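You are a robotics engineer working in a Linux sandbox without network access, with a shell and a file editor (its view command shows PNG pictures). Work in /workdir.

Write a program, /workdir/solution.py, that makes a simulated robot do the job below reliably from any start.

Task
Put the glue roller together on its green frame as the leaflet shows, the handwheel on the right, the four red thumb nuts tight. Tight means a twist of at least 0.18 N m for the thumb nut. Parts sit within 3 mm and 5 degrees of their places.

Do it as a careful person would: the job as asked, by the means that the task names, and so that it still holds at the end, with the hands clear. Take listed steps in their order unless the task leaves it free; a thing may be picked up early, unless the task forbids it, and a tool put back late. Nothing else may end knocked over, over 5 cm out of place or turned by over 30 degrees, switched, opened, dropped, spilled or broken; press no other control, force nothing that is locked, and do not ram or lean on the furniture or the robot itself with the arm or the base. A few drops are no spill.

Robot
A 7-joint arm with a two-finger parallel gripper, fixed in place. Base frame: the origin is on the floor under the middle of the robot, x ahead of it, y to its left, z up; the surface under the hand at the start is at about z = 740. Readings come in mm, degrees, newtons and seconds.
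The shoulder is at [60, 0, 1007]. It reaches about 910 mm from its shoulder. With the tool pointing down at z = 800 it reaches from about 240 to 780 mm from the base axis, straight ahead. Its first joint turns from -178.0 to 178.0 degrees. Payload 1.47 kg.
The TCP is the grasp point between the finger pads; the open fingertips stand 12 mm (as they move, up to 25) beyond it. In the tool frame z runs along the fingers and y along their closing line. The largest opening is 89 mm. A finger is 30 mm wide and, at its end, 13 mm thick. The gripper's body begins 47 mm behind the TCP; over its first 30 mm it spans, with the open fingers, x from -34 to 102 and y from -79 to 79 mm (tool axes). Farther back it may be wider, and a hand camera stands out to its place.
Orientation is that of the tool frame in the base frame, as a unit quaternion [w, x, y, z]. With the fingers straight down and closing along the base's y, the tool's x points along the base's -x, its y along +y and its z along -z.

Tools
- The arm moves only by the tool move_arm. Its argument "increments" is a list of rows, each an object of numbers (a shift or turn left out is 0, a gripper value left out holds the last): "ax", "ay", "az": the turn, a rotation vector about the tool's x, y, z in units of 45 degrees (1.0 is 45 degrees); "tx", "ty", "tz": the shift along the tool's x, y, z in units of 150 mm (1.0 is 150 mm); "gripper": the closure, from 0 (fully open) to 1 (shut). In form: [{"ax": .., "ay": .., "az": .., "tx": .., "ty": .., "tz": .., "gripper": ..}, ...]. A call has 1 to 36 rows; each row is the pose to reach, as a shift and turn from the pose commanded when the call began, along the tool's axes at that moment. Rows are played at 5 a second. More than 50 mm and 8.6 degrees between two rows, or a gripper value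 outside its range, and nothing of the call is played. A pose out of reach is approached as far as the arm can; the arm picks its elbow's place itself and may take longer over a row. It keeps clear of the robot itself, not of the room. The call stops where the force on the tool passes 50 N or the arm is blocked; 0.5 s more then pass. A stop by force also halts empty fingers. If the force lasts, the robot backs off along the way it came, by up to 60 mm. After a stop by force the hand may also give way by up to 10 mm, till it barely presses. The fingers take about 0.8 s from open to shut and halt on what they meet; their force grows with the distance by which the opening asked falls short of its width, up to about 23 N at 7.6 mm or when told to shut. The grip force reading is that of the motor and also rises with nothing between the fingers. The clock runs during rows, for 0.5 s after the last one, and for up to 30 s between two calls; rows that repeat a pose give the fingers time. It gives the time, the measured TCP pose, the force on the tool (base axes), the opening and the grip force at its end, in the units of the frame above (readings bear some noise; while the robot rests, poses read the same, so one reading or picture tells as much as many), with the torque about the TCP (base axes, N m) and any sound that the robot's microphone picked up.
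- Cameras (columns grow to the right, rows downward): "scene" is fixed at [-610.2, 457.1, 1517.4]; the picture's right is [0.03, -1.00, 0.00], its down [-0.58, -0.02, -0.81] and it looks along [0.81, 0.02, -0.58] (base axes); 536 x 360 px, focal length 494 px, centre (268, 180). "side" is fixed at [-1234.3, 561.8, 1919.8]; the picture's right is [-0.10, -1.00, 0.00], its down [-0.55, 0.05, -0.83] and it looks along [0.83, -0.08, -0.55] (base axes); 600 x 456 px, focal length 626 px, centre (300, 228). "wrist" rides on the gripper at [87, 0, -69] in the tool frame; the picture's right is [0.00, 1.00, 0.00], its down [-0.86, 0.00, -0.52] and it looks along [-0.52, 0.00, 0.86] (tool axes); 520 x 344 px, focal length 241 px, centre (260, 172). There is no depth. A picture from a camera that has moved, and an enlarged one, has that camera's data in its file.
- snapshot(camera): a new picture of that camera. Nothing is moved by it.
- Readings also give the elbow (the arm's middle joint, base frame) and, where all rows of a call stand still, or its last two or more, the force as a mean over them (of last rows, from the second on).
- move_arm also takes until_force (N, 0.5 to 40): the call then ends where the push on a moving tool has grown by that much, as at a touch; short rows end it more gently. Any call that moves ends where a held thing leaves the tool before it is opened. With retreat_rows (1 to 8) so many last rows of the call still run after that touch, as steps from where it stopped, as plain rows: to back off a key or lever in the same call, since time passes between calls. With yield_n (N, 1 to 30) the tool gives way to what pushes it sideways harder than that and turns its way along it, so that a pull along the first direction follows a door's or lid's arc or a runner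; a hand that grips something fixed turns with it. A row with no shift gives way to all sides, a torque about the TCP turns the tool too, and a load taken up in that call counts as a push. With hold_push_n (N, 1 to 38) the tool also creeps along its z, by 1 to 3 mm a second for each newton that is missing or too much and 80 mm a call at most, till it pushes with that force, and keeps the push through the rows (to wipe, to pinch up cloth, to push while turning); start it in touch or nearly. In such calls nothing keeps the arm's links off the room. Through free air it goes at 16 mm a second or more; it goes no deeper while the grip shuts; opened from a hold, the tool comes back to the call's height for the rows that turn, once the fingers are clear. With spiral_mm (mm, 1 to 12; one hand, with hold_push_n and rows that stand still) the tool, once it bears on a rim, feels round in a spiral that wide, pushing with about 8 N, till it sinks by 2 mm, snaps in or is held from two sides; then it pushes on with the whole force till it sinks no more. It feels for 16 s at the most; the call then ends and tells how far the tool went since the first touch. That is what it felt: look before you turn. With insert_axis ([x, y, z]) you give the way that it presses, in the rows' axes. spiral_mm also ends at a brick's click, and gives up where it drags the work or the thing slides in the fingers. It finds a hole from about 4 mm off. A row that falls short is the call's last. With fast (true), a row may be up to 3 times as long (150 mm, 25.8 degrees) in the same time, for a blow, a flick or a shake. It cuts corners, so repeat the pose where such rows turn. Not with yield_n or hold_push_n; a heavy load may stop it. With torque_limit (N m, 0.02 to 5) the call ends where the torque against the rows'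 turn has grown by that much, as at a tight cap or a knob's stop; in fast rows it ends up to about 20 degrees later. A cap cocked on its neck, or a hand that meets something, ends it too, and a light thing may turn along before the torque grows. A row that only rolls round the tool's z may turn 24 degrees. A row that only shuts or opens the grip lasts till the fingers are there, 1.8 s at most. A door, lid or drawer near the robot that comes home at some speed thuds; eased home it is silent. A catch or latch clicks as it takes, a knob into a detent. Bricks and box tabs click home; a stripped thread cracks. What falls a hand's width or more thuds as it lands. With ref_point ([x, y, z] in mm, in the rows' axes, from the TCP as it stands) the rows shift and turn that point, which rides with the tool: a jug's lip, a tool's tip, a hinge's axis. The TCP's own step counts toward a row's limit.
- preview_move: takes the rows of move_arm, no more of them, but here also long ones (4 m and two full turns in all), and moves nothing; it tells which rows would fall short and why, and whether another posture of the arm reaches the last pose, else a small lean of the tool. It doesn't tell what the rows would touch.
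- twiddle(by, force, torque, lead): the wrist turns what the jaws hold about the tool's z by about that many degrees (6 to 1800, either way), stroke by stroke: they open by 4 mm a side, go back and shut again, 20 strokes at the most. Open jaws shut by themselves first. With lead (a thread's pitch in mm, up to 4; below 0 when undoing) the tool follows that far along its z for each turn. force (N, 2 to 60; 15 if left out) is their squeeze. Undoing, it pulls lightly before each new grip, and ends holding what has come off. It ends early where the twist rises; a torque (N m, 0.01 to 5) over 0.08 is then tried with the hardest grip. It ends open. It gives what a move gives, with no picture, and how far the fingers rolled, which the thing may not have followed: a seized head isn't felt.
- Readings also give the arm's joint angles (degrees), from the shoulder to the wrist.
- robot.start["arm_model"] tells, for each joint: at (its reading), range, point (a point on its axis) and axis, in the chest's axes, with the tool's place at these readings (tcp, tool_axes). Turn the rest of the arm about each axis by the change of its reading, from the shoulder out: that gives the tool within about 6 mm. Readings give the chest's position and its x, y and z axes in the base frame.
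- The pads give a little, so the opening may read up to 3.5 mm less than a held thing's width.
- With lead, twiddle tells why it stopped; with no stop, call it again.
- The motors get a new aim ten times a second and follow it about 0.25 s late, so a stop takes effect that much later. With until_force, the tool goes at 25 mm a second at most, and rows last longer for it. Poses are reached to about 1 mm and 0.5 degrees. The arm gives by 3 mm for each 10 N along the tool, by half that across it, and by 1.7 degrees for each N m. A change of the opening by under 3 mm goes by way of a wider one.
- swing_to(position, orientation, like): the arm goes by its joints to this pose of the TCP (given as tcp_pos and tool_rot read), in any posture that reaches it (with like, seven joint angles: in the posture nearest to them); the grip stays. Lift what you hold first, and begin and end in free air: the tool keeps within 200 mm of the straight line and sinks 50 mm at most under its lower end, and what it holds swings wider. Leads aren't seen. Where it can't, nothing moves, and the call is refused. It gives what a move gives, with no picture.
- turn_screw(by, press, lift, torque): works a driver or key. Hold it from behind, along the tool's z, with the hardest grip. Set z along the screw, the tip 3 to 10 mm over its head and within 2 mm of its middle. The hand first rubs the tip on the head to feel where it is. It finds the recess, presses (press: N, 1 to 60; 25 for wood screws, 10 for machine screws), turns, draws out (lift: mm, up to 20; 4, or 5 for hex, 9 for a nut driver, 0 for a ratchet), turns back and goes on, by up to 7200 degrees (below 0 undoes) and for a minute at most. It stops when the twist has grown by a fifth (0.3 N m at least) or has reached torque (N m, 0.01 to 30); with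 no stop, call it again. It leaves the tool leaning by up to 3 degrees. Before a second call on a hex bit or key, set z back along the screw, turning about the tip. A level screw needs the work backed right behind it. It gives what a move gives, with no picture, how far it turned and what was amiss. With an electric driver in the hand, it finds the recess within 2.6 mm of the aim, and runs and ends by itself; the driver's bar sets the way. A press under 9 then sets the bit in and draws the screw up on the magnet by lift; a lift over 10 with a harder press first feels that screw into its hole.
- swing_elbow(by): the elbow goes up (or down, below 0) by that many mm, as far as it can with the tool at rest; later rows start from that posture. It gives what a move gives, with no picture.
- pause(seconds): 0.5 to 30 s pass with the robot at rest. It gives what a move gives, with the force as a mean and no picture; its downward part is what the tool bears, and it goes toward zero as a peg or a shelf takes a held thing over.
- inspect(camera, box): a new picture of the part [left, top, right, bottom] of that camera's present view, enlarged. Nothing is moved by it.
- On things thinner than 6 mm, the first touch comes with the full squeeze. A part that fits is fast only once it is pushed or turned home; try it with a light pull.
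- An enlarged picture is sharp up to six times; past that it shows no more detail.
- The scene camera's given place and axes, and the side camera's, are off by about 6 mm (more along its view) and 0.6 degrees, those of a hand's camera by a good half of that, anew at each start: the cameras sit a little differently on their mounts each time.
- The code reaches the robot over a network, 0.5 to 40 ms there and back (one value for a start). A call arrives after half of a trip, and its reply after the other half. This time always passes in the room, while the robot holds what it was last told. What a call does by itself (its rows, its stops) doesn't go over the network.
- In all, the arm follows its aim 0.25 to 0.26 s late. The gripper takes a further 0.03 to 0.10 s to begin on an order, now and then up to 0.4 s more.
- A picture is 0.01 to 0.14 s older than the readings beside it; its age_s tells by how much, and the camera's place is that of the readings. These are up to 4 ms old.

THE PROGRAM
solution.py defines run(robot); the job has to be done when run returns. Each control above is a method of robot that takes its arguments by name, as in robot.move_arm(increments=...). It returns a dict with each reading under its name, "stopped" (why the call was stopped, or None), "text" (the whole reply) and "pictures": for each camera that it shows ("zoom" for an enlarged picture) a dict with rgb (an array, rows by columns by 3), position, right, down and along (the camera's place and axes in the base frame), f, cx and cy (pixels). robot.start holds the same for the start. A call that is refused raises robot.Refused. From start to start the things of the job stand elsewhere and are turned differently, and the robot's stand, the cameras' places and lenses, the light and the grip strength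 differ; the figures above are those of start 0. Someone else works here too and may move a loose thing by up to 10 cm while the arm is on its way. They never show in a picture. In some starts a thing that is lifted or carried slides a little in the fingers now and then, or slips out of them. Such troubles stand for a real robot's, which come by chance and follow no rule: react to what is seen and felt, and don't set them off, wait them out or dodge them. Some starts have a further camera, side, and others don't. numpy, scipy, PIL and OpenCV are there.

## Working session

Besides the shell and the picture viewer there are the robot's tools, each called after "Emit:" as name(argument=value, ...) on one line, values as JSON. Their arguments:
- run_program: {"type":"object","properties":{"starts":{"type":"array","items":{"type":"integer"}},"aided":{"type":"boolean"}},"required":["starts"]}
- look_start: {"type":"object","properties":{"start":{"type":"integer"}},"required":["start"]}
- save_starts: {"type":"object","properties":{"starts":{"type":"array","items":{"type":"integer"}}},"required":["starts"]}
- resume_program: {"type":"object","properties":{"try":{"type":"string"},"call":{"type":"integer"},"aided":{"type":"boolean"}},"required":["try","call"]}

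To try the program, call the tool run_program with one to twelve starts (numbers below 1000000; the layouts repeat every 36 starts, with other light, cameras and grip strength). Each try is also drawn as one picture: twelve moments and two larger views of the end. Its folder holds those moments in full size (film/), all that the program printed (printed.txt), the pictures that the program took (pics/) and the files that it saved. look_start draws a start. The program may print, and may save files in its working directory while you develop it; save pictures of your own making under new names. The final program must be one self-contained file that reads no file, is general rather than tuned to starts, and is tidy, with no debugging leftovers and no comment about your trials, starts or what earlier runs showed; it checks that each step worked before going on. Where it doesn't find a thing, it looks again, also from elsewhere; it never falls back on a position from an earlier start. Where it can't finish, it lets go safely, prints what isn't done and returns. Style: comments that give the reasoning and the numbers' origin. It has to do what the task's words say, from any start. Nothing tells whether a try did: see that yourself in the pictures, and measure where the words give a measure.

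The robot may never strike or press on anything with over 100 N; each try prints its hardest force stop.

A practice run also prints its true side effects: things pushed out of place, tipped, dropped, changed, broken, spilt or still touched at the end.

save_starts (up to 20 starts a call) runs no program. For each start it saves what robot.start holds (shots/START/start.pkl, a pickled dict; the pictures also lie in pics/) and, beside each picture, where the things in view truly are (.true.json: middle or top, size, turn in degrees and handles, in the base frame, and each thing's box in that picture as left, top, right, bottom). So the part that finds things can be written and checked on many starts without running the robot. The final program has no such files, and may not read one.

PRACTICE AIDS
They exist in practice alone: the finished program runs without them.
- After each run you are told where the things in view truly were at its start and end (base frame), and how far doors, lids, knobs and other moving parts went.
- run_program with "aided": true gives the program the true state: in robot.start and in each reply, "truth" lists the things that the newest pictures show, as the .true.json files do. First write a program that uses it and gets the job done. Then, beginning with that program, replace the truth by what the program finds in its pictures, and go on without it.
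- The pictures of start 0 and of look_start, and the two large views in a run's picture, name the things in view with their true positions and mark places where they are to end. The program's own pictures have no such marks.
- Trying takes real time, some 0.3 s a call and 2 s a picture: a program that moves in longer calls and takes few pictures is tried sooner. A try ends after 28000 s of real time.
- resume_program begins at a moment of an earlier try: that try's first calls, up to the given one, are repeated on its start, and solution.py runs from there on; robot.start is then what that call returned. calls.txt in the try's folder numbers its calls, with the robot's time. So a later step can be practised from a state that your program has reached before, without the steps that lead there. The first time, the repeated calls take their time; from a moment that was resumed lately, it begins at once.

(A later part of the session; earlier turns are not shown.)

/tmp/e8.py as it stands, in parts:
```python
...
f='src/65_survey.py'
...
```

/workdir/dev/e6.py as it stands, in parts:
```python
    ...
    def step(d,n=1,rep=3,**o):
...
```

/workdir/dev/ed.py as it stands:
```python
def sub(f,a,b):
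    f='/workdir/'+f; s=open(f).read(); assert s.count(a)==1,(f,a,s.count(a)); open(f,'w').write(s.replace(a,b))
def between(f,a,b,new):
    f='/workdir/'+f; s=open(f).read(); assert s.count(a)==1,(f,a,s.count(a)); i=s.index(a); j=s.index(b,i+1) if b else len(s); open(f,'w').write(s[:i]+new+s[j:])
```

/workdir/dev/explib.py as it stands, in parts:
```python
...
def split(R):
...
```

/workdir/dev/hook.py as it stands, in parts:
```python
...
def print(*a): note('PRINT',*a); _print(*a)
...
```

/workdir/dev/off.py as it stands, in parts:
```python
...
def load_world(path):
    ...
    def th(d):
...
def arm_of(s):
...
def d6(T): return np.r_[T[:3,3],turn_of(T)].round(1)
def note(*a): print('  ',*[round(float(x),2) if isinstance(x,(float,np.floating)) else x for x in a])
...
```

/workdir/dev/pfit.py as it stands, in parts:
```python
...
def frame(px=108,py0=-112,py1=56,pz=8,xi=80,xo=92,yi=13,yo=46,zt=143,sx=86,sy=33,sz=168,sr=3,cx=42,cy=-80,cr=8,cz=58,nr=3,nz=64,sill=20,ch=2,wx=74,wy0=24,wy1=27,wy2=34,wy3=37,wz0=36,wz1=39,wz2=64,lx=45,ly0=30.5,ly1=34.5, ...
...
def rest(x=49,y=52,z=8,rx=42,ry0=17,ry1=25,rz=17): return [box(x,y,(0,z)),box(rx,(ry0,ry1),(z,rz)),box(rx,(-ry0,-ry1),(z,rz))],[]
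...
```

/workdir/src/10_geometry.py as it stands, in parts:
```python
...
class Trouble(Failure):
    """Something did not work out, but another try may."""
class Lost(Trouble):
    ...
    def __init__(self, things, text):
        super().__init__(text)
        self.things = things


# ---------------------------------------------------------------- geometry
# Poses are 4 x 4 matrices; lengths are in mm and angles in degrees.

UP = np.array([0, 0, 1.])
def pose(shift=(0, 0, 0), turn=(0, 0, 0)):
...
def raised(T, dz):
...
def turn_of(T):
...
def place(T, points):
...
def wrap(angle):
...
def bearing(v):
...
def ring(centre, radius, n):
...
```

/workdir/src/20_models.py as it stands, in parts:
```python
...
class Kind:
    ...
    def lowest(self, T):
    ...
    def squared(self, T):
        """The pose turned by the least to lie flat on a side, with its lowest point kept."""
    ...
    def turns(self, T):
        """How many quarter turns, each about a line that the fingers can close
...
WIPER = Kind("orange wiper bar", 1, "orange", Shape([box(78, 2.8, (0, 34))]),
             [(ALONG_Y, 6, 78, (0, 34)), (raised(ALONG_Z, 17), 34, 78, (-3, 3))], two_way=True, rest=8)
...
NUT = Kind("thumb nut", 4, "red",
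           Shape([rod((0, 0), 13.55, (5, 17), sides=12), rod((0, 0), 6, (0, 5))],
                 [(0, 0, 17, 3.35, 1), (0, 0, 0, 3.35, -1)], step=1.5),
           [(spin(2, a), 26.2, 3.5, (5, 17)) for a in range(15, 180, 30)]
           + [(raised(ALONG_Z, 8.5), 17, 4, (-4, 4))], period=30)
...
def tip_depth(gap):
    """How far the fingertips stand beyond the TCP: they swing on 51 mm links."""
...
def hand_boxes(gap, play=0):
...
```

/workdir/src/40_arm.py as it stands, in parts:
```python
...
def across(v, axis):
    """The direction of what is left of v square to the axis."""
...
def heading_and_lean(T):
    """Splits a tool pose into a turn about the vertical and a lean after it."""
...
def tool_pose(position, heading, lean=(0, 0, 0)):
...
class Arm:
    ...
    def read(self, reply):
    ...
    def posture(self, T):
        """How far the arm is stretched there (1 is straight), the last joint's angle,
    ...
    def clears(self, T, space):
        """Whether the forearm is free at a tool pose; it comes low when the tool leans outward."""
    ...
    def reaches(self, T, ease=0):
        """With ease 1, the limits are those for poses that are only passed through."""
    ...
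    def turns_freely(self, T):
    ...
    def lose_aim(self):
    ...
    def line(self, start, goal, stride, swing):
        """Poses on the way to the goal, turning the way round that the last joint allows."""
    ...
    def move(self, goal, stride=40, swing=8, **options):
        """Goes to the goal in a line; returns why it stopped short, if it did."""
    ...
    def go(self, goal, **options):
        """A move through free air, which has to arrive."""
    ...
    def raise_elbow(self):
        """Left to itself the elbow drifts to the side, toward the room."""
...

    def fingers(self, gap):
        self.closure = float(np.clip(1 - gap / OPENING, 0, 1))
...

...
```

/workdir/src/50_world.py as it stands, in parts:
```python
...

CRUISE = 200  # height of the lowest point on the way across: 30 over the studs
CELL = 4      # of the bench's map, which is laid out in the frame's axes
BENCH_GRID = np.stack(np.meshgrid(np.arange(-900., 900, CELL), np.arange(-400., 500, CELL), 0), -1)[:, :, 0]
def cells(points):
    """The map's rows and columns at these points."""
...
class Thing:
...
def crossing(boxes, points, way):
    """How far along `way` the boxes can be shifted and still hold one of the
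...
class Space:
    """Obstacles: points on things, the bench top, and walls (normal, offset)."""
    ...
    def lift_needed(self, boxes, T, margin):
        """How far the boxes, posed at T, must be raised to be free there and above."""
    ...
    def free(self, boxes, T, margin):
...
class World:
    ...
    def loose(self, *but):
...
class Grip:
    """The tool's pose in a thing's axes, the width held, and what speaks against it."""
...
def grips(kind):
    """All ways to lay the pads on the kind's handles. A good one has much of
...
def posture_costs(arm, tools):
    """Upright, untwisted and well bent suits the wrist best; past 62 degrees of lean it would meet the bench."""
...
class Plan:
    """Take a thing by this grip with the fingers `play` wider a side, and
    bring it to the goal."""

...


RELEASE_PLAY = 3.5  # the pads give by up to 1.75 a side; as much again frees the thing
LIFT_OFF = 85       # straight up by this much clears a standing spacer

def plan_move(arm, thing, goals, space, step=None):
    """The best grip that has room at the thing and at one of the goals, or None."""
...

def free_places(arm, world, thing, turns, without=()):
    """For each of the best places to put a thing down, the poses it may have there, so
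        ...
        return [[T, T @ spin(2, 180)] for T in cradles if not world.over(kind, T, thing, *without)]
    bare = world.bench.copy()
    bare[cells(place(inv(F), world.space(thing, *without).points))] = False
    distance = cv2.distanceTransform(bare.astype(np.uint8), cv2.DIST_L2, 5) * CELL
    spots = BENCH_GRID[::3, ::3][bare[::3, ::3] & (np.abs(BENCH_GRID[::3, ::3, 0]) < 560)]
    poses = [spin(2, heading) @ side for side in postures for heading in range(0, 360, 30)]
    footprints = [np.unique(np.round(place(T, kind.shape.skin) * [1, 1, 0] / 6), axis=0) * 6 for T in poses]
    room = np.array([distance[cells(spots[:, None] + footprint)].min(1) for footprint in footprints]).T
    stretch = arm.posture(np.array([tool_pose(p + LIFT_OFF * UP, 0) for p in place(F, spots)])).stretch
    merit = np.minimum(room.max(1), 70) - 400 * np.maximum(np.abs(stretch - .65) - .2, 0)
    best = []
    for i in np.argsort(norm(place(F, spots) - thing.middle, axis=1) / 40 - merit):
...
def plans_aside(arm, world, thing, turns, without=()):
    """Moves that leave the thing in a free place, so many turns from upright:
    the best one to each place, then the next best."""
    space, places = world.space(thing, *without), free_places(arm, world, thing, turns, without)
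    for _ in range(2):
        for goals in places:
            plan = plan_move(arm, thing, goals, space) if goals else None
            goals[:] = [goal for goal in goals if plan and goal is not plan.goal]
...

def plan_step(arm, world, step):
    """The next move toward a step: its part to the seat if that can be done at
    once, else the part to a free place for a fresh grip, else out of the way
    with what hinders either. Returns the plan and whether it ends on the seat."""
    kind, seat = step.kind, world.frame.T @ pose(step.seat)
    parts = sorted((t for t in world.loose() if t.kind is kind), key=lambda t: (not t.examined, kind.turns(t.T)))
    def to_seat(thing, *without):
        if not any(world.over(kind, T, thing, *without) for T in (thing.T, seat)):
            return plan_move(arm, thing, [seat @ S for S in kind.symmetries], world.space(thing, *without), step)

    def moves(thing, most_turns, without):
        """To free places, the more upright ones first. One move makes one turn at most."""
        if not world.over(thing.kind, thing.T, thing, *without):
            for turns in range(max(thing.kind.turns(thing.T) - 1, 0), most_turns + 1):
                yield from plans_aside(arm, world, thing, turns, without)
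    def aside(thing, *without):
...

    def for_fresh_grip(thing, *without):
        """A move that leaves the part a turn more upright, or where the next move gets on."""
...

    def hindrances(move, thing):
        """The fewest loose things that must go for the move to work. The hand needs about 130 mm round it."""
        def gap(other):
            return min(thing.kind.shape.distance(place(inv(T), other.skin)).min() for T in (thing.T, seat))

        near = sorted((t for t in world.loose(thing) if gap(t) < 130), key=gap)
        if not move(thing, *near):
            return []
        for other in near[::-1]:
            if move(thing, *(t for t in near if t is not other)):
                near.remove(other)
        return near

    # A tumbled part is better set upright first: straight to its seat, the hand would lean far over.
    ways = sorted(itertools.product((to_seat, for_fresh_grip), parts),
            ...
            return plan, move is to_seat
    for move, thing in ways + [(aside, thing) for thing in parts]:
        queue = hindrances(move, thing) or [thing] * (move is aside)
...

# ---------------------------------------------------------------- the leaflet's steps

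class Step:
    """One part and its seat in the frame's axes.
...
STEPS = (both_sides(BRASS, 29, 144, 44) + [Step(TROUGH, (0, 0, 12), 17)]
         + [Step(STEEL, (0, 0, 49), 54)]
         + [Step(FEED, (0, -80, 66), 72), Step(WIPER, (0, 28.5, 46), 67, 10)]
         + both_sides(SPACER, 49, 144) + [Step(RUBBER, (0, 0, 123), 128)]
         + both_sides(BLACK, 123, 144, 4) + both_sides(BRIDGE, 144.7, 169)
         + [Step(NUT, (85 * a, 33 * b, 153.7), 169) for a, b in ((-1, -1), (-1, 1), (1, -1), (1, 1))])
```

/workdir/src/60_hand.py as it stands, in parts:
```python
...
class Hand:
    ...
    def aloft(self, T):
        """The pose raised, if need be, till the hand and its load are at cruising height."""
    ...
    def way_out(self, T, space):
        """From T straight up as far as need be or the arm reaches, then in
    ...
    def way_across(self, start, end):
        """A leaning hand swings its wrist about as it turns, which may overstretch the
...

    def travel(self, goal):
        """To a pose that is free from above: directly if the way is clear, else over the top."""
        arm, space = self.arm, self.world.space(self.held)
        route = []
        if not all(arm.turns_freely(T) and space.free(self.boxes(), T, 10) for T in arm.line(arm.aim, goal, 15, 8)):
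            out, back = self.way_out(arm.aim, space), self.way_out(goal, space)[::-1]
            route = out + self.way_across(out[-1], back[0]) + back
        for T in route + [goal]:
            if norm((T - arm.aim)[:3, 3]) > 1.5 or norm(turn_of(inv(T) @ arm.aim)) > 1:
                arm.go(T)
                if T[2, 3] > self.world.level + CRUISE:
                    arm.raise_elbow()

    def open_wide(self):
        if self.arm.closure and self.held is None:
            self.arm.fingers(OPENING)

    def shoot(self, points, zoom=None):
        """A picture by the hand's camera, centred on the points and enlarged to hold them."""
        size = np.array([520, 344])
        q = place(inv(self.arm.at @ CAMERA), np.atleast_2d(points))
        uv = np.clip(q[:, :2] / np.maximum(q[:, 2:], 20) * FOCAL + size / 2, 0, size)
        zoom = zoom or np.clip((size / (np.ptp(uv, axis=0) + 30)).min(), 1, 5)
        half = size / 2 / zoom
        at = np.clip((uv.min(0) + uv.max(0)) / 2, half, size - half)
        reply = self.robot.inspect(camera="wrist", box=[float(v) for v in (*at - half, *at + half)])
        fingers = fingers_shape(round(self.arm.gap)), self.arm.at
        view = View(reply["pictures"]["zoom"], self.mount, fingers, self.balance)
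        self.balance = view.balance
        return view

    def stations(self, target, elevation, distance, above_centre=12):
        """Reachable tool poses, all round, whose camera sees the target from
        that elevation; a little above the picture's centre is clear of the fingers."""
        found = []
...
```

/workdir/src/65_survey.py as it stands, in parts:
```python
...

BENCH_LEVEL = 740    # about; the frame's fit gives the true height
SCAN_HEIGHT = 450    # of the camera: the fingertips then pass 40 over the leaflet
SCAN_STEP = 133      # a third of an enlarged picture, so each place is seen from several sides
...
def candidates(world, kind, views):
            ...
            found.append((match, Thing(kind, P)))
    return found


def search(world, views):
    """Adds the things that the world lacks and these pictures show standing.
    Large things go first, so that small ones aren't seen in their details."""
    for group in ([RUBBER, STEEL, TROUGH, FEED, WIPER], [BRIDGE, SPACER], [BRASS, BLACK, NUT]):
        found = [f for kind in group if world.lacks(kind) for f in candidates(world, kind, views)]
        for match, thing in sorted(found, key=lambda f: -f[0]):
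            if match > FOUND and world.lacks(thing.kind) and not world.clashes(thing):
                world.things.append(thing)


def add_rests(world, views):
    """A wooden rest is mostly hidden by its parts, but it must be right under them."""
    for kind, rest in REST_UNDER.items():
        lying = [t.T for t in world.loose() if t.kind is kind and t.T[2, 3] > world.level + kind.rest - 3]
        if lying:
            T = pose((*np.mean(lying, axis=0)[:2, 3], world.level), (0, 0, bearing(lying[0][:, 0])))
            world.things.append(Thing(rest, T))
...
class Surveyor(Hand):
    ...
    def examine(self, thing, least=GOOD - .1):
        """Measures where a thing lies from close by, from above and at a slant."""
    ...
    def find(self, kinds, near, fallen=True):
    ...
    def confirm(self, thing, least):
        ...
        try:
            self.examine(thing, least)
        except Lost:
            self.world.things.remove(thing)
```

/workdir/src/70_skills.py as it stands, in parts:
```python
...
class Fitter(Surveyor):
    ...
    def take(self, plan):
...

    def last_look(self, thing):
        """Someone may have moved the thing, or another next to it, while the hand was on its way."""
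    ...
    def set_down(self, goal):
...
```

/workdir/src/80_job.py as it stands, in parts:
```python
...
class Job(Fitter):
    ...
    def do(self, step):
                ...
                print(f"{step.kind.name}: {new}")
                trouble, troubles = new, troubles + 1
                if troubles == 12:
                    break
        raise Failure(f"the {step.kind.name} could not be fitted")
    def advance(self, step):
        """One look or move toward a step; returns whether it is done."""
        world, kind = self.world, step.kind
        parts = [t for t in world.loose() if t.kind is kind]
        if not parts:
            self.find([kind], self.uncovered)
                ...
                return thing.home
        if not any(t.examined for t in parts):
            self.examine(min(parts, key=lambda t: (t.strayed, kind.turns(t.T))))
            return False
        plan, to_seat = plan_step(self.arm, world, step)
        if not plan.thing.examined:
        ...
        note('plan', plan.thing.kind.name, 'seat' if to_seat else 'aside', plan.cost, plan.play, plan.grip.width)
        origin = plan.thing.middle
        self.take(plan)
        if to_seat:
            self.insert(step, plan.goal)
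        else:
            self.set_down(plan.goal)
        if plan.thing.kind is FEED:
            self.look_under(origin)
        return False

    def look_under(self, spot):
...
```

```bash
cd /workdir && python3 - <<'E'
import glob,re,numpy as np
for d in sorted(glob.glob('runs/023*')):
    L=open(d+'/log.txt').read().split('\n')
    for i,l in enumerate(L):
        if l.startswith('DROP'):
            p=eval(l[l.index('['):]); f=next((x for x in L[i:] if x.startswith('FIND')),'')
            m=re.findall(r"\[(-?[\d.]+, -?[\d.]+, -?[\d.]+), ",f[f.find('->'):])
            q=eval('['+m[-1]+']') if m else None
            print(d[14:],l[5:14],p[:3],q, q and round(np.hypot(p[0]-q[0],p[1]-q[1])))
E
grep -h -B1 -A0 'PRINT.*\(slipped\|left the tool\)' runs/02[123]*/log.txt | grep 'GO FAILED\|^STOP' | sed 's/np.float64//g;s/array//g;s/\(\.[0-9]\)[0-9]*/\1/g; s/posture.*//; s/the commanded pose is now the measured one//; s/the arm was stopped: stopped in//' | cut -c1-200
```

```text
107 brass bea [-23.7, 37.0, 200.8] [-0.2, 40.1, 11.3] 24
107 feed tabl [473.4, 44.9, 89.0] [491.1, 43.6, 4.1] 18
107 orange wi [7.3, 94.1, 199.8] [0.3, 69.7, 3.0] 25
112 glue trou [-210.0, 31.0, 203.2] [-180.1, 85.9, -0.0] 63
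112 steel glu [-279.5, -79.6, 123.5] [-280.6, -80.5, 37.1] 1
112 black bea [69.3, 74.8, 208.8] [99.3, 111.7, 0.2] 48
53 orange wi [15.5, 73.8, 201.0] [14.4, 75.5, 0.1] 2
53 white spa [127.5, -50.5, 84.1] [-306.1, -2.1, 14.7] 436
63 glue trou [302.9, -94.4, 203.9] [292.4, -89.7, 1.3] 12
63 orange wi [1.2, 122.4, 94.3] [-9.5, 104.4, 11.5] 21
74 brass bea [226.6, 92.4, 85.2] [227.0, 92.7, 0.0] 1
74 glue trou [253.1, -95.8, 88.1] [254.6, -91.1, 0.5] 5
74 feed tabl [467.7, 102.7, 84.6] [470.0, 102.5, 0.1] 2
74 rubber ro [-279.5, 5.7, 122.9] [-279.2, 4.4, 37.9] 1
74 black bea [107.1, 17.1, 203.8] [92.3, 115.1, 16.9] 99
74 bridge ba [336.1, 102.4, 102.6] [346.7, 136.7, 12.7] 36
74 thumb nut [214.4, 4.7, 85.1] [217.3, -33.0, 17.0] 38
84 brass bea [-31.7, -142.7, 86.2] [-31.9, -143.6, 0.0] 1
96 glue trou [-266.9, 106.5, 81.9] [-266.9, 95.3, 0.0] 11
96 feed tabl [468.2, -44.7, 95.3] [470.6, -55.6, 11.1] 11
96 orange wi [16.7, 63.0, 201.8] [10.9, 64.8, -0.0] 6
96 white spa [482.1, 136.9, 86.7] [475.8, 187.6, 10.2] 51
96 black bea [265.8, 148.1, 85.5] [261.8, 140.5, 17.1] 9
98 brass bea [246.6, -26.6, 197.7] [255.9, -33.3, 9.9] 11
98 glue trou [525.7, -62.2, 84.5] [526.5, -61.3, 0.6] 1
98 orange wi [-2.1, 120.8, 93.3] [-13.9, 79.0, -0.0] 43
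98 white spa [122.9, 13.3, 199.4] [182.9, 141.1, 9.7] 141
GO FAILED  row 3: the held thing left the tool;  from [380.0 450.2  816.1 ] ((-89.9), ([-0.0,  0.1,  0.  ])) to [380.0 450.2  964.5] ((-89.9), ([-0.0,  0.1,  0.  ])) 
GO FAILED  row 9: the held thing left the tool;  from [616.0 419.8  803.6] ((236.3), ([ 0.1,  0.1, -0.  ])) to [616.2 419.6 858.8] ((236.3), ([ 0.1,  0.1, -0.  ])) 
STOP stopped in row 15: the held thing left the tool;  gap 0.0 [624.9 373.3 812. ]
GO FAILED  row 5: the held thing left the tool;  from [327.9 234.9 847.8] ((134.9), ([-0.0,  0.0, -0.  ])) to [327.9 234.9 963.7] ((134.9), ([-0.0,  0.0, -0.  ])) 
STOP stopped in row 9: the held thing left the tool;  gap 0.2 [339.1 265.3 808.9]
GO FAILED  row 10: the held thing left the tool;  from [330.2 419.8 937.3] ((-89.9), ([-0.0, -0.0,  0.  ])) to [330.3 418.9 845.4] ((-89.9), ([0.0, 0.2, 0.  ])) 
GO FAILED  row 16: the held thing left the tool;  from [593.2  88.6 862.4] ((195.0), ([-0.0, 29.9, -0.  ])) to [285.1 404.4 937.1] ((44.9), ([ -0.0, -60.1,  -0.  ])) 
GO FAILED  row 8: the held thing left the tool;  from [ 703.1  -108.8   808.4] ((196.0), ([ 0.0, -0.0,  0.  ])) to [ 703.   -108.7  863.3] ((195.9), ([0.  , 0.0, 0.  ])) 
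GO FAILED  row 9: the held thing left the tool;  from [ 555.1 -390.8  801.9] ((240.2), ([ -0.0, -29.9,   0.  ])) to [ 555.1 -390.8  856.8] ((240.2), ([  0.  , -29.9,  -0.  ])) 
GO FAILED  row 8: the held thing left the tool;  from [543.6 310.1 855.6] ((195.0), ([ 0.0, 20.0,  0.  ])) to [546.9 311.1 814.8] ((194.9), ([ 0.  , 14.7,  0.  ])) 
GO FAILED  row 6: the held thing left the tool;  from [640.2 349.2 982.8 ] ((203.2), ([-0.0, 29.9, -0.  ])) to [464.1 397.9 982.8] ((-45.0), ([ 0.0, 29.8,  0.  ])) 
GO FAILED  row 9: the held thing left the tool;  from [ 16.4 521.0 824.8 ] ((-44.8), ([ 0.0, -0.0, -0.  ])) to [ 16.2 521.2 879.8] ((-44.8), ([ 0., -0.,  0.])) 
GO FAILED  row 1: the held thing left the tool;  from [486.4 449.4 987.0] ((120.1), ([-0.0, 30.0,  0.  ])) to [485.9 449.4 986.9] ((120.1), ([-0.  , 30.0, -0.  ])) 
GO FAILED  row 9: the held thing left the tool;  from [461.8 494.2 808.  ] ((-60.7), ([-0.0, 30.0,  0.  ])) to [461.9 494.1 863.1] ((-60.7), ([-0., 30., -0.])) 
GO FAILED  row 9: the held thing left the tool;  from [ 36.   503.4 827.4] ((134.8), ([-0.0, -9.9,  0.  ])) to [ 35.9 503.3 882.4] ((134.8), ([ -0.  , -10.0,   0.  ])) 
GO FAILED  row 12: the held thing left the tool;  from [ 702.3 -107.7  977.9] ((190.1), ([-0.1,  0.0,  0.  ])) to [609.6 204.4 978.0] ((179.9), ([-0.  ,  0.2, -0.  ])) 
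GO FAILED  row 6: the held thing left the tool;  from [ 519.6 -162.9  855.2] ((92.5), ([-0.1 ,  0.3, -0.  ])) to [ 519.6 -162.9  970.2] ((92.5), ([-0.1 ,  0.3, -0.  ])) 
GO FAILED  row 9: the held thing left the tool;  from [ 722.1 -348.6  796.8] ((163.0), ([ 0.4, 11.3, -0.  ])) to [ 722.0 -348.5  851.7] ((163.0), ([ 0.4, 11.3, -0.  ])) 
GO FAILED  row 13: the held thing left the tool;  from [844.9  100.9 855.2] ((-27.2), ([ -0.0, -30.0,  -0.  ])) to [677.9 -83.8  854.6] ((239.9), ([ -0.  , -29.7,   0.  ])) 
GO FAILED  row 14: the held thing left the tool;  from [562.9 -44.9 852.4] ((73.5), ([0.0, 0.0, 0.  ])) to [ 579.6 -132.5  852.3] ((179.9), ([-0.  , -0.1, -0.  ])) 
GO FAILED  row 1: the held thing left the tool;  from [372.   221.8 971.2] ((225.0), ([-0.0,  0.0, -0.  ])) to [371.8 221.7 856.0] ((225.0), ([-0.0,  0.0, -0.  ])) 
GO FAILED  row 8: the held thing left the tool;  from [466.9 296.0 973.5] ((261.4), ([ 0.0, -0.0, -0.  ])) to [335.7 314.7 973.8] ((224.9), ([-0.0,  0.0, -0.  ])) 
STOP stopped in row 11: the held thing left the tool;  gap 0.0 [346.  475.4 822.1]
```

```bash
cd /workdir && cat > /tmp/e.py <<'E'
exec(open('dev/ed.py').read())
f='src/10_geometry.py'
sub(f,'''        self.things = things
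''','''        self.things = things


class NoRoom(Lost):
    """By what is believed of these things, no move gets on."""
''')
f='src/50_world.py'
sub(f,'''        return found


# ---------------------------------------------------------------- grips
''','''        return found

    def pinned(self, thing, *but):
        """Whether another lies on it. Two that seem to lie on each other only touch."""
        return any(thing not in self.over(other.kind, other.T, other) for other in self.over(thing.kind, thing.T, thing, *but))

    def touching(self, thing, within):
        """The other loose things that come so near it."""
        return [t for t in self.loose(thing) if thing.kind.shape.distance(place(inv(thing.T), t.skin)).min() < within]

    def room(self, usable, *but):
        """For each cell of the map, how far it is to one that is not usable or has something on it."""
        bare = usable.astype(np.uint8)
        bare[cells(place(inv(self.frame.T), self.space(*but).points))] = 0
        return cv2.distanceTransform(bare, cv2.DIST_L2, 5) * CELL


# ---------------------------------------------------------------- grips
''')
sub(f,'''    """Take a thing by this grip with the fingers `play` wider a side, and
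    bring it to the goal."""''','''    """Take a thing by this grip with the fingers `play` wider a side, and
    bring it to the goal. With a grip of no width it is dragged there."""''')
sub(f,'''def free_places(arm''','''def merit_of_places(arm, spots, room):
    """Room for the hand all round, neither at arm's length nor close in."""
    stretch = arm.posture(np.array([tool_pose((x, y, BENCH_LEVEL + LIFT_OFF), 0) for x, y, _ in spots])).stretch
    return np.minimum(room, 70) - 400 * np.maximum(np.abs(stretch - .65) - .2, 0)


def free_places(arm''')
sub(f,'''    bare = world.bench.copy()
    bare[cells(place(inv(F), world.space(thing, *without).points))] = False
    distance = cv2.distanceTransform(bare.astype(np.uint8), cv2.DIST_L2, 5) * CELL
    spots = BENCH_GRID[::3, ::3][bare[::3, ::3] & (np.abs(BENCH_GRID[::3, ::3, 0]) < 560)]
''','''    distance = world.room(world.bench, thing, *without)
    spots = BENCH_GRID[::3, ::3][distance[::3, ::3] > 12]
''')
sub(f,'''    stretch = arm.posture(np.array([tool_pose(p + LIFT_OFF * UP, 0) for p in place(F, spots)])).stretch
    merit = np.minimum(room.max(1), 70) - 400 * np.maximum(np.abs(stretch - .65) - .2, 0)
''','''    merit = merit_of_places(arm, place(F, spots), room.max(1))
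''')
sub(f,'''def plan_step(arm, world, step):
    """The next move toward a step: its part to the seat if that can be done at
    once, else the part to a free place for a fresh grip, else out of the way
    with what hinders either. Returns the plan and whether it ends on the seat."""
''','''def plan_drag(arm, world, thing, without=()):
    """Where the fingers have no room round a thing, their shut tips may still
    press on its top and slide it along the bench to a better place."""
    kind, F, boxes, tip = thing.kind, world.frame.T, hand_boxes(0), tip_depth(0)
    if kind.rolls or kind.lowest(thing.T) > world.level + 18:
        return None
    space, skin, centre = world.space(thing, *without), thing.skin, place(thing.T, kind.centre)
    on_top = world.on_top(place(F, BENCH_GRID.reshape(-1, 3))).reshape(world.bench.shape)
    distance = world.room(on_top, thing, *without)

    def merit(shift):
        room = distance[cells(place(inv(F), skin + shift))].min()
        return merit_of_places(arm, [centre + shift], room)[0] - norm(shift) / 20

    def gap(shift):
        points = space.near(centre + shift, kind.radius + 40).points
        return kind.shape.distance(place(inv(thing.T), points - shift)).min(initial=1)

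    slides = []  # it may go on grazing what it touches now
    for way in ring((0, 0), 1, 24) @ F[:3, :2].T:
        for length in range(10, 300, 10):
            if gap(way * length) < gap(0 * way) - 1 or not world.on_top(skin + way * length).all():
                break
            slides.append((merit(way * length), way * length))
    tools = []
    for lean, heading in itertools.product((0, 20, -20, 35, -35), range(0, 360, 30)):
        T = tool_pose(centre - 30 * UP, bearing(F[:, 0]) + heading, (0, lean, 0))
        T = T @ pose((np.sign(-T[2, 0]) * -13 * bool(lean), 0, -tip))  # a leaning tip presses with its corner
        tools.append(raised(T, Space(skin, world.level, []).lift_needed(boxes, T, 0)))
    tools = [T for T in tools if space.free(boxes, raised(T, 2), 2)]
    for gain, shift in sorted(slides, key=lambda slide: -slide[0]):
        if gain < merit(0 * UP) + 8:
            break
        for T in tools:
            path = [pose(shift * share + 2 * UP) @ T for share in np.linspace(1, 0, int(norm(shift) / 15) + 2)]
            if all(arm.turns_freely(P) and arm.reaches(raised(P, LIFT_OFF)) and space.free(boxes, P, 2)
                   and arm.clears(P, space) for P in path):
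                return Plan(thing, Grip(inv(thing.T) @ T, 0, 0), 0, pose(shift) @ thing.T, -gain)
    return None


def plan_step(arm, world, step):
    """The next move toward a step: its part to the seat if that can be done at once,
    else the part to a free place for a fresh grip, else out of the way with what
    hinders either, else a drag. Returns the plan and whether it ends on the seat."""
''')
sub(f,"        if not any(world.over(kind, T, thing, *without) for T in (thing.T, seat)):\n","        if not world.pinned(thing, *without) and not world.over(kind, seat, thing, *without):\n")
sub(f,"        if not world.over(thing.kind, thing.T, thing, *without):\n","        if not world.pinned(thing, *without):\n")
sub(f,'''    def for_fresh_grip(''','''    def drag(thing, *without):
        if not world.pinned(thing, *without):
            return plan_drag(arm, world, thing, without)

    def for_fresh_grip(''')
between(f,"    def hindrances(move, thing):","    # A tumbled part",'''    def hindrances(move, thing):
        """The fewest loose things that must go for the move to work. The hand needs about 130 mm round it."""
        near = world.touching(thing, 130 + 150 * (move is drag))
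        near += [t for t in world.touching(Thing(kind, seat), 130) if move is to_seat and t not in near + [thing]]
        if not near or not move(thing, *near):
            return []
        for other in sorted(near, key=lambda t: -norm(t.middle - thing.middle)):
            if move(thing, *(t for t in near if t is not other)):
                near.remove(other)
        return near

''')
between(f,"    for move, thing in ways + [(aside, thing) for thing in parts]:","\n\n# ---------------------------------------------------------------- the leaflet",'''    for move, thing in ways + list(itertools.product((drag, aside), parts)):
        if move in (drag, aside) and (plan := move(thing)):
            return plan, False
        queue = hindrances(move, thing)
        for other in queue:  # it grows by what hinders the hindrances
            if plan := aside(other) or drag(other):
                return plan, False
            queue += [t for t in hindrances(aside, other) if t not in queue + [thing]]
    raise NoRoom(parts + [t for part in parts for t in world.touching(part, 15) if t not in parts],
                 f"there is no room to take hold of the {kind.name} and seat it")
''')
sub(f,"CRUISE = 200 ","BENCH_LEVEL = 740\nCRUISE = 200 ")
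f='src/65_survey.py'
sub(f,"BENCH_LEVEL = 740    # about; the frame's fit gives the true height\n","")
sub(f,'''            self.examine(thing, least)
        except Lost:
            self.world.things.remove(thing)
''','''            self.examine(thing, least)
        except Lost:
            return self.world.things.remove(thing)
        for other in self.world.touching(thing, 3):  # it may have pushed these
            other.examined, other.strayed = False, True
''')
f='src/70_skills.py'
sub(f,'''    def last_look(self, thing):''','''    def drag(self, plan):
        """Presses the shut fingertips on a thing and slides it: they grip better than the bench does."""
        arm, thing = self.arm, plan.thing
        T = thing.T @ plan.grip.T
        self.travel(raised(T, LIFT_OFF))
        self.last_look(thing)
        arm.fingers(0)
        thing.examined, thing.strayed = False, True
        if not arm.move(raised(T, -6), stride=2.5, until_force=3) or (arm.at - T)[2, 3] > 8:
            raise Trouble(f"the fingertips did not come down on the {thing.kind.name}")
        self.shift((plan.goal - thing.T)[:3, 3], stride=4, hold_push_n=6)
        note('dragged', (arm.at - T)[:3, 3], (plan.goal - thing.T)[:3, 3], arm.force)
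        arm.lose_aim()
        thing.T = pose((arm.at - T)[:3, 3] * [1, 1, 0]) @ thing.T
        self.shift(LIFT_OFF * UP, stride=6, until_force=15)

    def last_look(self, thing):''')
f='src/80_job.py'
sub(f,'''                trouble, troubles = new, troubles + 1
                if troubles == 12:
''','''                trouble, troubles = new, troubles + (4 if isinstance(new, NoRoom) else 1)
                if troubles >= 12:
''')
sub(f,'''        if not any(t.examined for t in parts):
            self.examine(min(parts, key=lambda t: (t.strayed, kind.turns(t.T))))
            return False
''','''        unsure = [t for t in world.loose() if t.strayed]
        if unsure or not any(t.examined for t in parts):
            self.examine(min(unsure or parts, key=lambda t: t.kind.turns(t.T)))
            return False
''')
sub(f,'''        origin = plan.thing.middle
        self.take(plan)
        if to_seat:
            self.insert(step, plan.goal)
        else:
            self.set_down(plan.goal)
''','''        origin = plan.thing.middle
        if not plan.grip.width:
            self.drag(plan)
        elif to_seat:
            self.take(plan)
            self.insert(step, plan.goal)
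        else:
            self.take(plan)
            self.set_down(plan.goal)
''')
f='src/60_hand.py'
between(f,"    def travel(self, goal):","    def open_wide(self):",'''    def travel(self, goal):
        """To a pose that is free from above: directly if the way is clear, else over the top.
        A load stays low for as long as it can, lest it bounce far if it falls."""
        arm, space = self.arm, self.world.space(self.held)

        def clear(T, margin=10):
            return arm.turns_freely(T) and space.free(self.boxes(), T, margin) and arm.clears(T, space)

        route = []
        if not all(map(clear, arm.line(arm.aim, goal, 15, 8))):
            level = arm.line(arm.aim, raised(goal, (arm.aim - goal)[2, 3]), 15, 8) if self.held else []
            low = list(itertools.takewhile(lambda T: clear(T, 20) and arm.turns_freely(self.aloft(T)), level))[3:][-1:]
            out, back = self.way_out((low or [arm.aim])[0], space), self.way_out(goal, space)[::-1]
            route = low + out + self.way_across(out[-1], back[0]) + back
        for T in route + [goal]:
            if norm((T - arm.aim)[:3, 3]) > 1.5 or norm(turn_of(inv(T) @ arm.aim)) > 1:
                arm.go(T)
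                if T[2, 3] > self.world.level + CRUISE:
                    arm.raise_elbow()

    def unwind(self):
        """When the upper arm has passed by the upright, joints 1 and 3 may be left turned
        against each other, near their limits. With it upright they turn back on the spot."""
        arm = self.arm
        if abs(arm.reply["joint angles"][2]) < 75:
            return
        ahead = across(self.world.frame.middle - arm.shoulder, UP)
        over = arm.shoulder + (self.world.level + CRUISE + 130 - arm.shoulder[2]) * UP
        T = min((tool_pose(over + ahead * r, bearing(ahead) + 180) for r in range(300, 600, 10)),
                key=lambda T: abs(arm.posture(T).behind))
        self.travel(T)
        arm.unwind()

''')
f='src/40_arm.py'
sub(f,'''    def fingers(self, gap):''','''    def unwind(self):
        for _ in range(2):
            self.read(self.robot.swing_elbow(by=100))
        a, b, c, *rest = self.reply["joint angles"]
        self.read(self.robot.swing_to(position=list(self.reply["tcp_pos"]), orientation=list(self.reply["tool_rot"]),
                                      like=[float(wrap(a + c)), 0, 0, rest[0], 0, rest[2], 0]))
        self.lose_aim()

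    def fingers(self, gap):''')
sub('src/80_job.py','''        world, kind = self.world, step.kind
        parts =''','''        world, kind = self.world, step.kind
        self.unwind()
        parts =''')
E
python3 /tmp/e.py && cat > dev/why2.py <<'E'
from why import *
for s,i,T in ((107,5,pose((0.3, 69.7, 3.0),(-76.3, -0.2, -0.1))),(63,5,pose((-9.5, 104.4, 11.5),(-1.8, -140.6, 110.2))),(112,10,None),(98,7,None)):
    d=f'/workdir/runs/023_start{s}'; W,S=load_world(d+f'/state{i}.pkl'); arm=arm_of(s); step=STEPS[i]
    if T is not None: th=[t for t in W.loose() if t.kind is step.kind][0]; th.T=W.frame.T@T
    for _ in range(7):
        t0=time.time()
        try: p,seat=plan_step(arm,W,step)
        except NoRoom as e: print(s,e,time.time()-t0); break
        print(s,p.thing.kind.name,'w',p.grip.width,'seat' if seat else '',d6(inv(W.frame.T)@p.thing.T),'->',d6(inv(W.frame.T)@p.goal),heading_and_lean(inv(W.frame.T)@p.thing.T@p.grip.T),round(p.cost,1),round(time.time()-t0))
        if seat: break
        p.thing.T=p.goal
        if not p.grip.width: T=p.thing.kind.squared(p.goal); p.thing.T=raised(T,W.level-p.thing.kind.lowest(T))
E
cd dev && time python3 why2.py
```

```text
Still running in the background as job /tmp/bash_jobs.1000/6f080ffa1741 (pid 2313).
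```

```bash
cat /tmp/bash_jobs.1000/6f080ffa1741/stdout /tmp/bash_jobs.1000/6f080ffa1741/stderr; kill -- -$(cat /tmp/bash_jobs.1000/6f080ffa1741/pid); cd /workdir/dev; cat > prof.py <<'E'
from why import *
import cProfile,pstats
s,i,T=(107,5,pose((0.3, 69.7, 3.0),(-76.3, -0.2, -0.1)))
d=f'/workdir/runs/023_start{s}'; W,S=load_world(d+f'/state{i}.pkl'); arm=arm_of(s); step=STEPS[i]
th=[t for t in W.loose() if t.kind is step.kind][0]; th.T=W.frame.T@T
near=W.touching(th,280); seat=W.frame.T@pose(step.seat)
for name,fn in dict(drag=lambda:plan_drag(arm,W,th),drag2=lambda:plan_drag(arm,W,th,near),seat=lambda:plan_move(arm,th,[seat@S for S in WIPER.symmetries],W.space(th),step),places=lambda:free_places(arm,W,th,1),aside=lambda:next(plans_aside(arm,W,th,1),None)).items():
    t0=time.time(); r=fn(); print(name,bool(r),time.time()-t0,flush=True)
E
timeout 500 python3 prof.py
```

```text
drag True 0.5112497806549072
drag2 True 1.0604066848754883
seat False 2.1206254959106445
places True 0.11708402633666992
aside False 22.10249400138855
```

```bash
cd /workdir && cat > /tmp/e.py <<'E'
exec(open('dev/ed.py').read())
f='src/50_world.py'
between(f,"def plan_move(arm, thing, goals, space, step=None):","def merit_of_places",'''class Mover:
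    """Plans moves of one thing from where it lies, for a step or else to put it down."""

    def __init__(self, arm, thing, space, step=None):
        self.arm, self.thing, self.space, self.here = arm, thing, space, space.near(thing.T[:3, 3])
        self.fall = step.fall if step else 0
        options, tools, costs = grips(thing.kind)
        costs = costs + posture_costs(arm, thing.T @ tools)
        for T in thing.failed:
            costs += 8 * ((norm(tools[:, :3, 3] - T[:3, 3], axis=1) < 15) & (np.abs(tools[:, :3, 1] @ T[:3, 1]) > .8))
        if step:  # held by one wall, a thing droops too much to be fitted
            costs[np.abs((tools[:, :3, 1] * tools[:, :3, 3]).sum(1)) > 20] = np.inf
        if step and thing.kind is NUT:  # the tool's z has to be the thread's axis
            costs[(tools[:, 2, 2] > -.999) | (norm(tools[:, :2, 3], axis=1) > .1)] = np.inf
        usable = np.flatnonzero(np.isfinite(costs))
        self.options, self.tools, self.costs = [options[i] for i in usable], tools[usable], costs[usable]
        self.rooms = {}

    def room_to_take(self, grip):
        """How much wider than the thing the fingers can come down, and the cost of that little."""
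        if grip not in self.rooms:
            T, skin = self.thing.T @ grip.T, place(inv(grip.T), self.thing.kind.shape.skin)
            slant = int(abs(T[2, 1]) * 8)  # fingers that close at a slant still rise straight up
            room = None, np.inf
            for play, margin, cost in ((2, 1, 9), (3.5, 2, 3), (5, 3.5, 1), (8, 6, 0)):
                if not self.here.free(hand_boxes(grip.width, play + slant), T, margin) or crossing(
                        hand_boxes(grip.width + 2 * play) + [-1, 1], skin, -UP):
                    break
                room = play + slant, cost
            self.rooms[grip] = room if room[0] and self.arm.clears(T, self.space) else (None, np.inf)
        return self.rooms[grip]

    def plan(self, goals):
        """The best grip that has room at the thing and at one of the goals, or None."""
        costs = np.array([self.costs + posture_costs(self.arm, goal @ self.tools) for goal in goals])
        there = [self.space.near(goal[:3, 3]) for goal in goals]
        best, least = None, np.inf
        for k in np.argsort(costs, axis=None):
            g, i = divmod(k, len(self.options))
            if costs[g, i] >= least:
                break
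            grip = self.options[i]
            play, cost = self.room_to_take(grip)
            if costs[g, i] + cost < least:
                T, boxes = goals[g] @ grip.T, hand_boxes(grip.width, RELEASE_PLAY)
                short, snug = [there[g].lift_needed(boxes, T, margin) for margin in (1.5, 4)]
                cost += costs[g, i] + (short > 0) + short / 4 + 3 * (snug > short + 4)
                if short <= self.fall and cost < least and self.arm.clears(raised(T, short), self.space):
                    best, least = Plan(self.thing, grip, play, goals[g], cost), cost
        return best


''')
sub(f,'''    space, places = world.space(thing, *without), free_places(arm, world, thing, turns, without)
''','''    mover, places = Mover(arm, thing, world.space(thing, *without)), free_places(arm, world, thing, turns, without)
''')
sub(f,"plan = plan_move(arm, thing, goals, space) if goals else None","plan = mover.plan(goals) if goals else None")
sub(f,"return plan_move(arm, thing, [seat @ S for S in kind.symmetries], world.space(thing, *without), step)","return Mover(arm, thing, world.space(thing, *without), step).plan([seat @ S for S in kind.symmetries])")
E
python3 /tmp/e.py; cd dev; sed -i 's/^for s,i,T in \(.*\):$/for s,i,T in \1:/; s/round(time.time()-t0))$/round(time.time()-t0),flush=True)/' why2.py; timeout 550 python3 why2.py
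```

```text
107 orange wiper bar w 0  [  0.3  69.7   3.  -76.3  -0.2  -0.1] -> [ 17.6  59.7   3.  -76.3  -0.2  -0.1] (np.float64(1.195513238954794e-07), array([-0., -0.,  0.])) -2.5 24
107 there is no room to take hold of the orange wiper bar and seat it 37.01554608345032
63 thumb nut w 26.2  [245.8  40.    0.1  -0.   -0.   68.2] -> [180. 152.   0.   0.   0. 105.] (np.float64(233.20875219311367), array([ 0.03, -0.  ,  0.  ])) 7.2 39
63 thumb nut w 26.2  [192.   49.7   0.   -0.   -0.   66.9] -> [528.  32.   0.  -0.   0.  45.] (np.float64(261.94391719400505), array([ 0.02, -0.01,  0.  ])) 7.2 38
63 orange wiper bar w 0  [  -9.5  104.4   11.5   -1.8 -140.6  110.2] -> [ 210.5  104.4   11.5   -1.8 -140.6  110.2] (np.float64(269.9971049696583), array([  0.02, -20.02,  -0.  ])) -13.0 26
63 orange wiper bar w 34  [ 210.5  104.9    2.8   -2.  -126.4  126.4] -> [501.3 -67.5  78.   23.5  87.8 -23.5] (np.float64(-1.7911738706294453), array([-0.02, 29.98,  0.  ])) 22.9 2
63 orange wiper bar w 6  [501.3 -67.5  78.   23.5  87.8 -23.5] -> [540.  -64.   34.  155.9 -90.   -0. ] (np.float64(-30.000000000000036), array([  0., -60.,   0.])) 10.6 0
63 orange wiper bar w 6 seat [540.  -64.   34.  155.9 -90.   -0. ] -> [ -0.   28.5  80.  180.    0.   -0. ] (np.float64(-59.99999999999997), array([-0., -0., -0.])) 7.2 1
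112 black bearing block w 20 seat [ 99.3 111.7   0.2  -0.1   0.3 -62.7] -> [ 85.   0. 123.  -0.  -0.  -0.] (np.float64(207.36041859200128), array([ -0.2 , -10.28,  -0.  ])) 10.5 3
98 white spacer block w 34  [182.9 141.1   9.7  68.6 -69.7  68.5] -> [516. -88.   0.  -0.  -0. 150.] (np.float64(268.9998359272021), array([-0.02, 39.99,  0.  ])) 27.5 3
98 white spacer block w 20 seat [516. -88.   0.  -0.  -0. 150.] -> [ 85.   0.  49.  -0.  -0. 180.] (np.float64(240.00000000000003), array([ 0., -0., -0.])) 2.6 0
```

```bash
cd /workdir && cat > /tmp/e.py <<'E'
exec(open('dev/ed.py').read())
f='src/50_world.py'
between(f,"def merit_of_places","def free_places",'''def merit_of_places(arm, world, spots, room):
    """Of spots in the frame's axes: room for the hand all round, far
    from the bench's edges, neither at arm's length nor close in."""
    tools = np.array([tool_pose(p, 0) for p in place(world.frame.T, spots * [1, 1, 0] + LIFT_OFF * UP)])
    edge = np.abs(spots[:, :2, None] - world.top).min((1, 2))
    return np.minimum(room, 70) + np.minimum(edge, 140) / 2 - 400 * np.maximum(np.abs(arm.posture(tools).stretch - .65) - .2, 0)


''')
sub(f,"merit_of_places(arm, place(F, spots), room.max(1))","merit_of_places(arm, world, spots, room.max(1))")
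sub(f,'''        return merit_of_places(arm, [centre + shift], room)[0] - norm(shift) / 20
''','''        return merit_of_places(arm, world, place(inv(F), [centre + shift]), room)[0] - norm(shift) / 20 - 1000 * (room < 20)
''')
sub(f,"        if gain < merit(0 * UP) + 8:\n","        if gain < max(merit(0 * UP) + 8, -500):\n")
E
python3 /tmp/e.py; cd dev; sed -i 's/,(112,10,None),(98,7,None))/)/' why2.py; timeout 550 python3 why2.py | sed 's/np.float64//;s/array//'
```

```text
107 there is no room to take hold of the orange wiper bar and seat it 53.71007990837097
63 thumb nut w 26.2  [245.8  40.    0.1  -0.   -0.   68.2] -> [192. 140.  -0.   0.   0. 105.] ((233.20875219311367), ([ 0.03, -0.  ,  0.  ])) 7.2 39
63 thumb nut w 26.2  [192.   49.7   0.   -0.   -0.   66.9] -> [252. 104.   0.  -0.  -0.  75.] ((261.94391719400505), ([ 0.02, -0.01,  0.  ])) 7.2 40
63 thumb nut w 26.2  [252. 104.   0.  -0.  -0.  75.] -> [252. 104.   0.  -0.  -0.  75.] ((270.0), ([ 0., -0., -0.])) 7.2 38
63 thumb nut w 26.2  [252. 104.   0.  -0.  -0.  75.] -> [252. 104.   0.  -0.  -0.  75.] ((270.0), ([ 0., -0., -0.])) 7.2 37
63 thumb nut w 26.2  [252. 104.   0.  -0.  -0.  75.] -> [252. 104.   0.  -0.  -0.  75.] ((270.0), ([ 0., -0., -0.])) 7.2 41
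63 thumb nut w 26.2  [252. 104.   0.  -0.  -0.  75.] -> [252. 104.   0.  -0.  -0.  75.] ((270.0), ([ 0., -0., -0.])) 7.2 37
63 thumb nut w 26.2  [252. 104.   0.  -0.  -0.  75.] -> [252. 104.   0.  -0.  -0.  75.] ((270.0), ([ 0., -0., -0.])) 7.2 37
```

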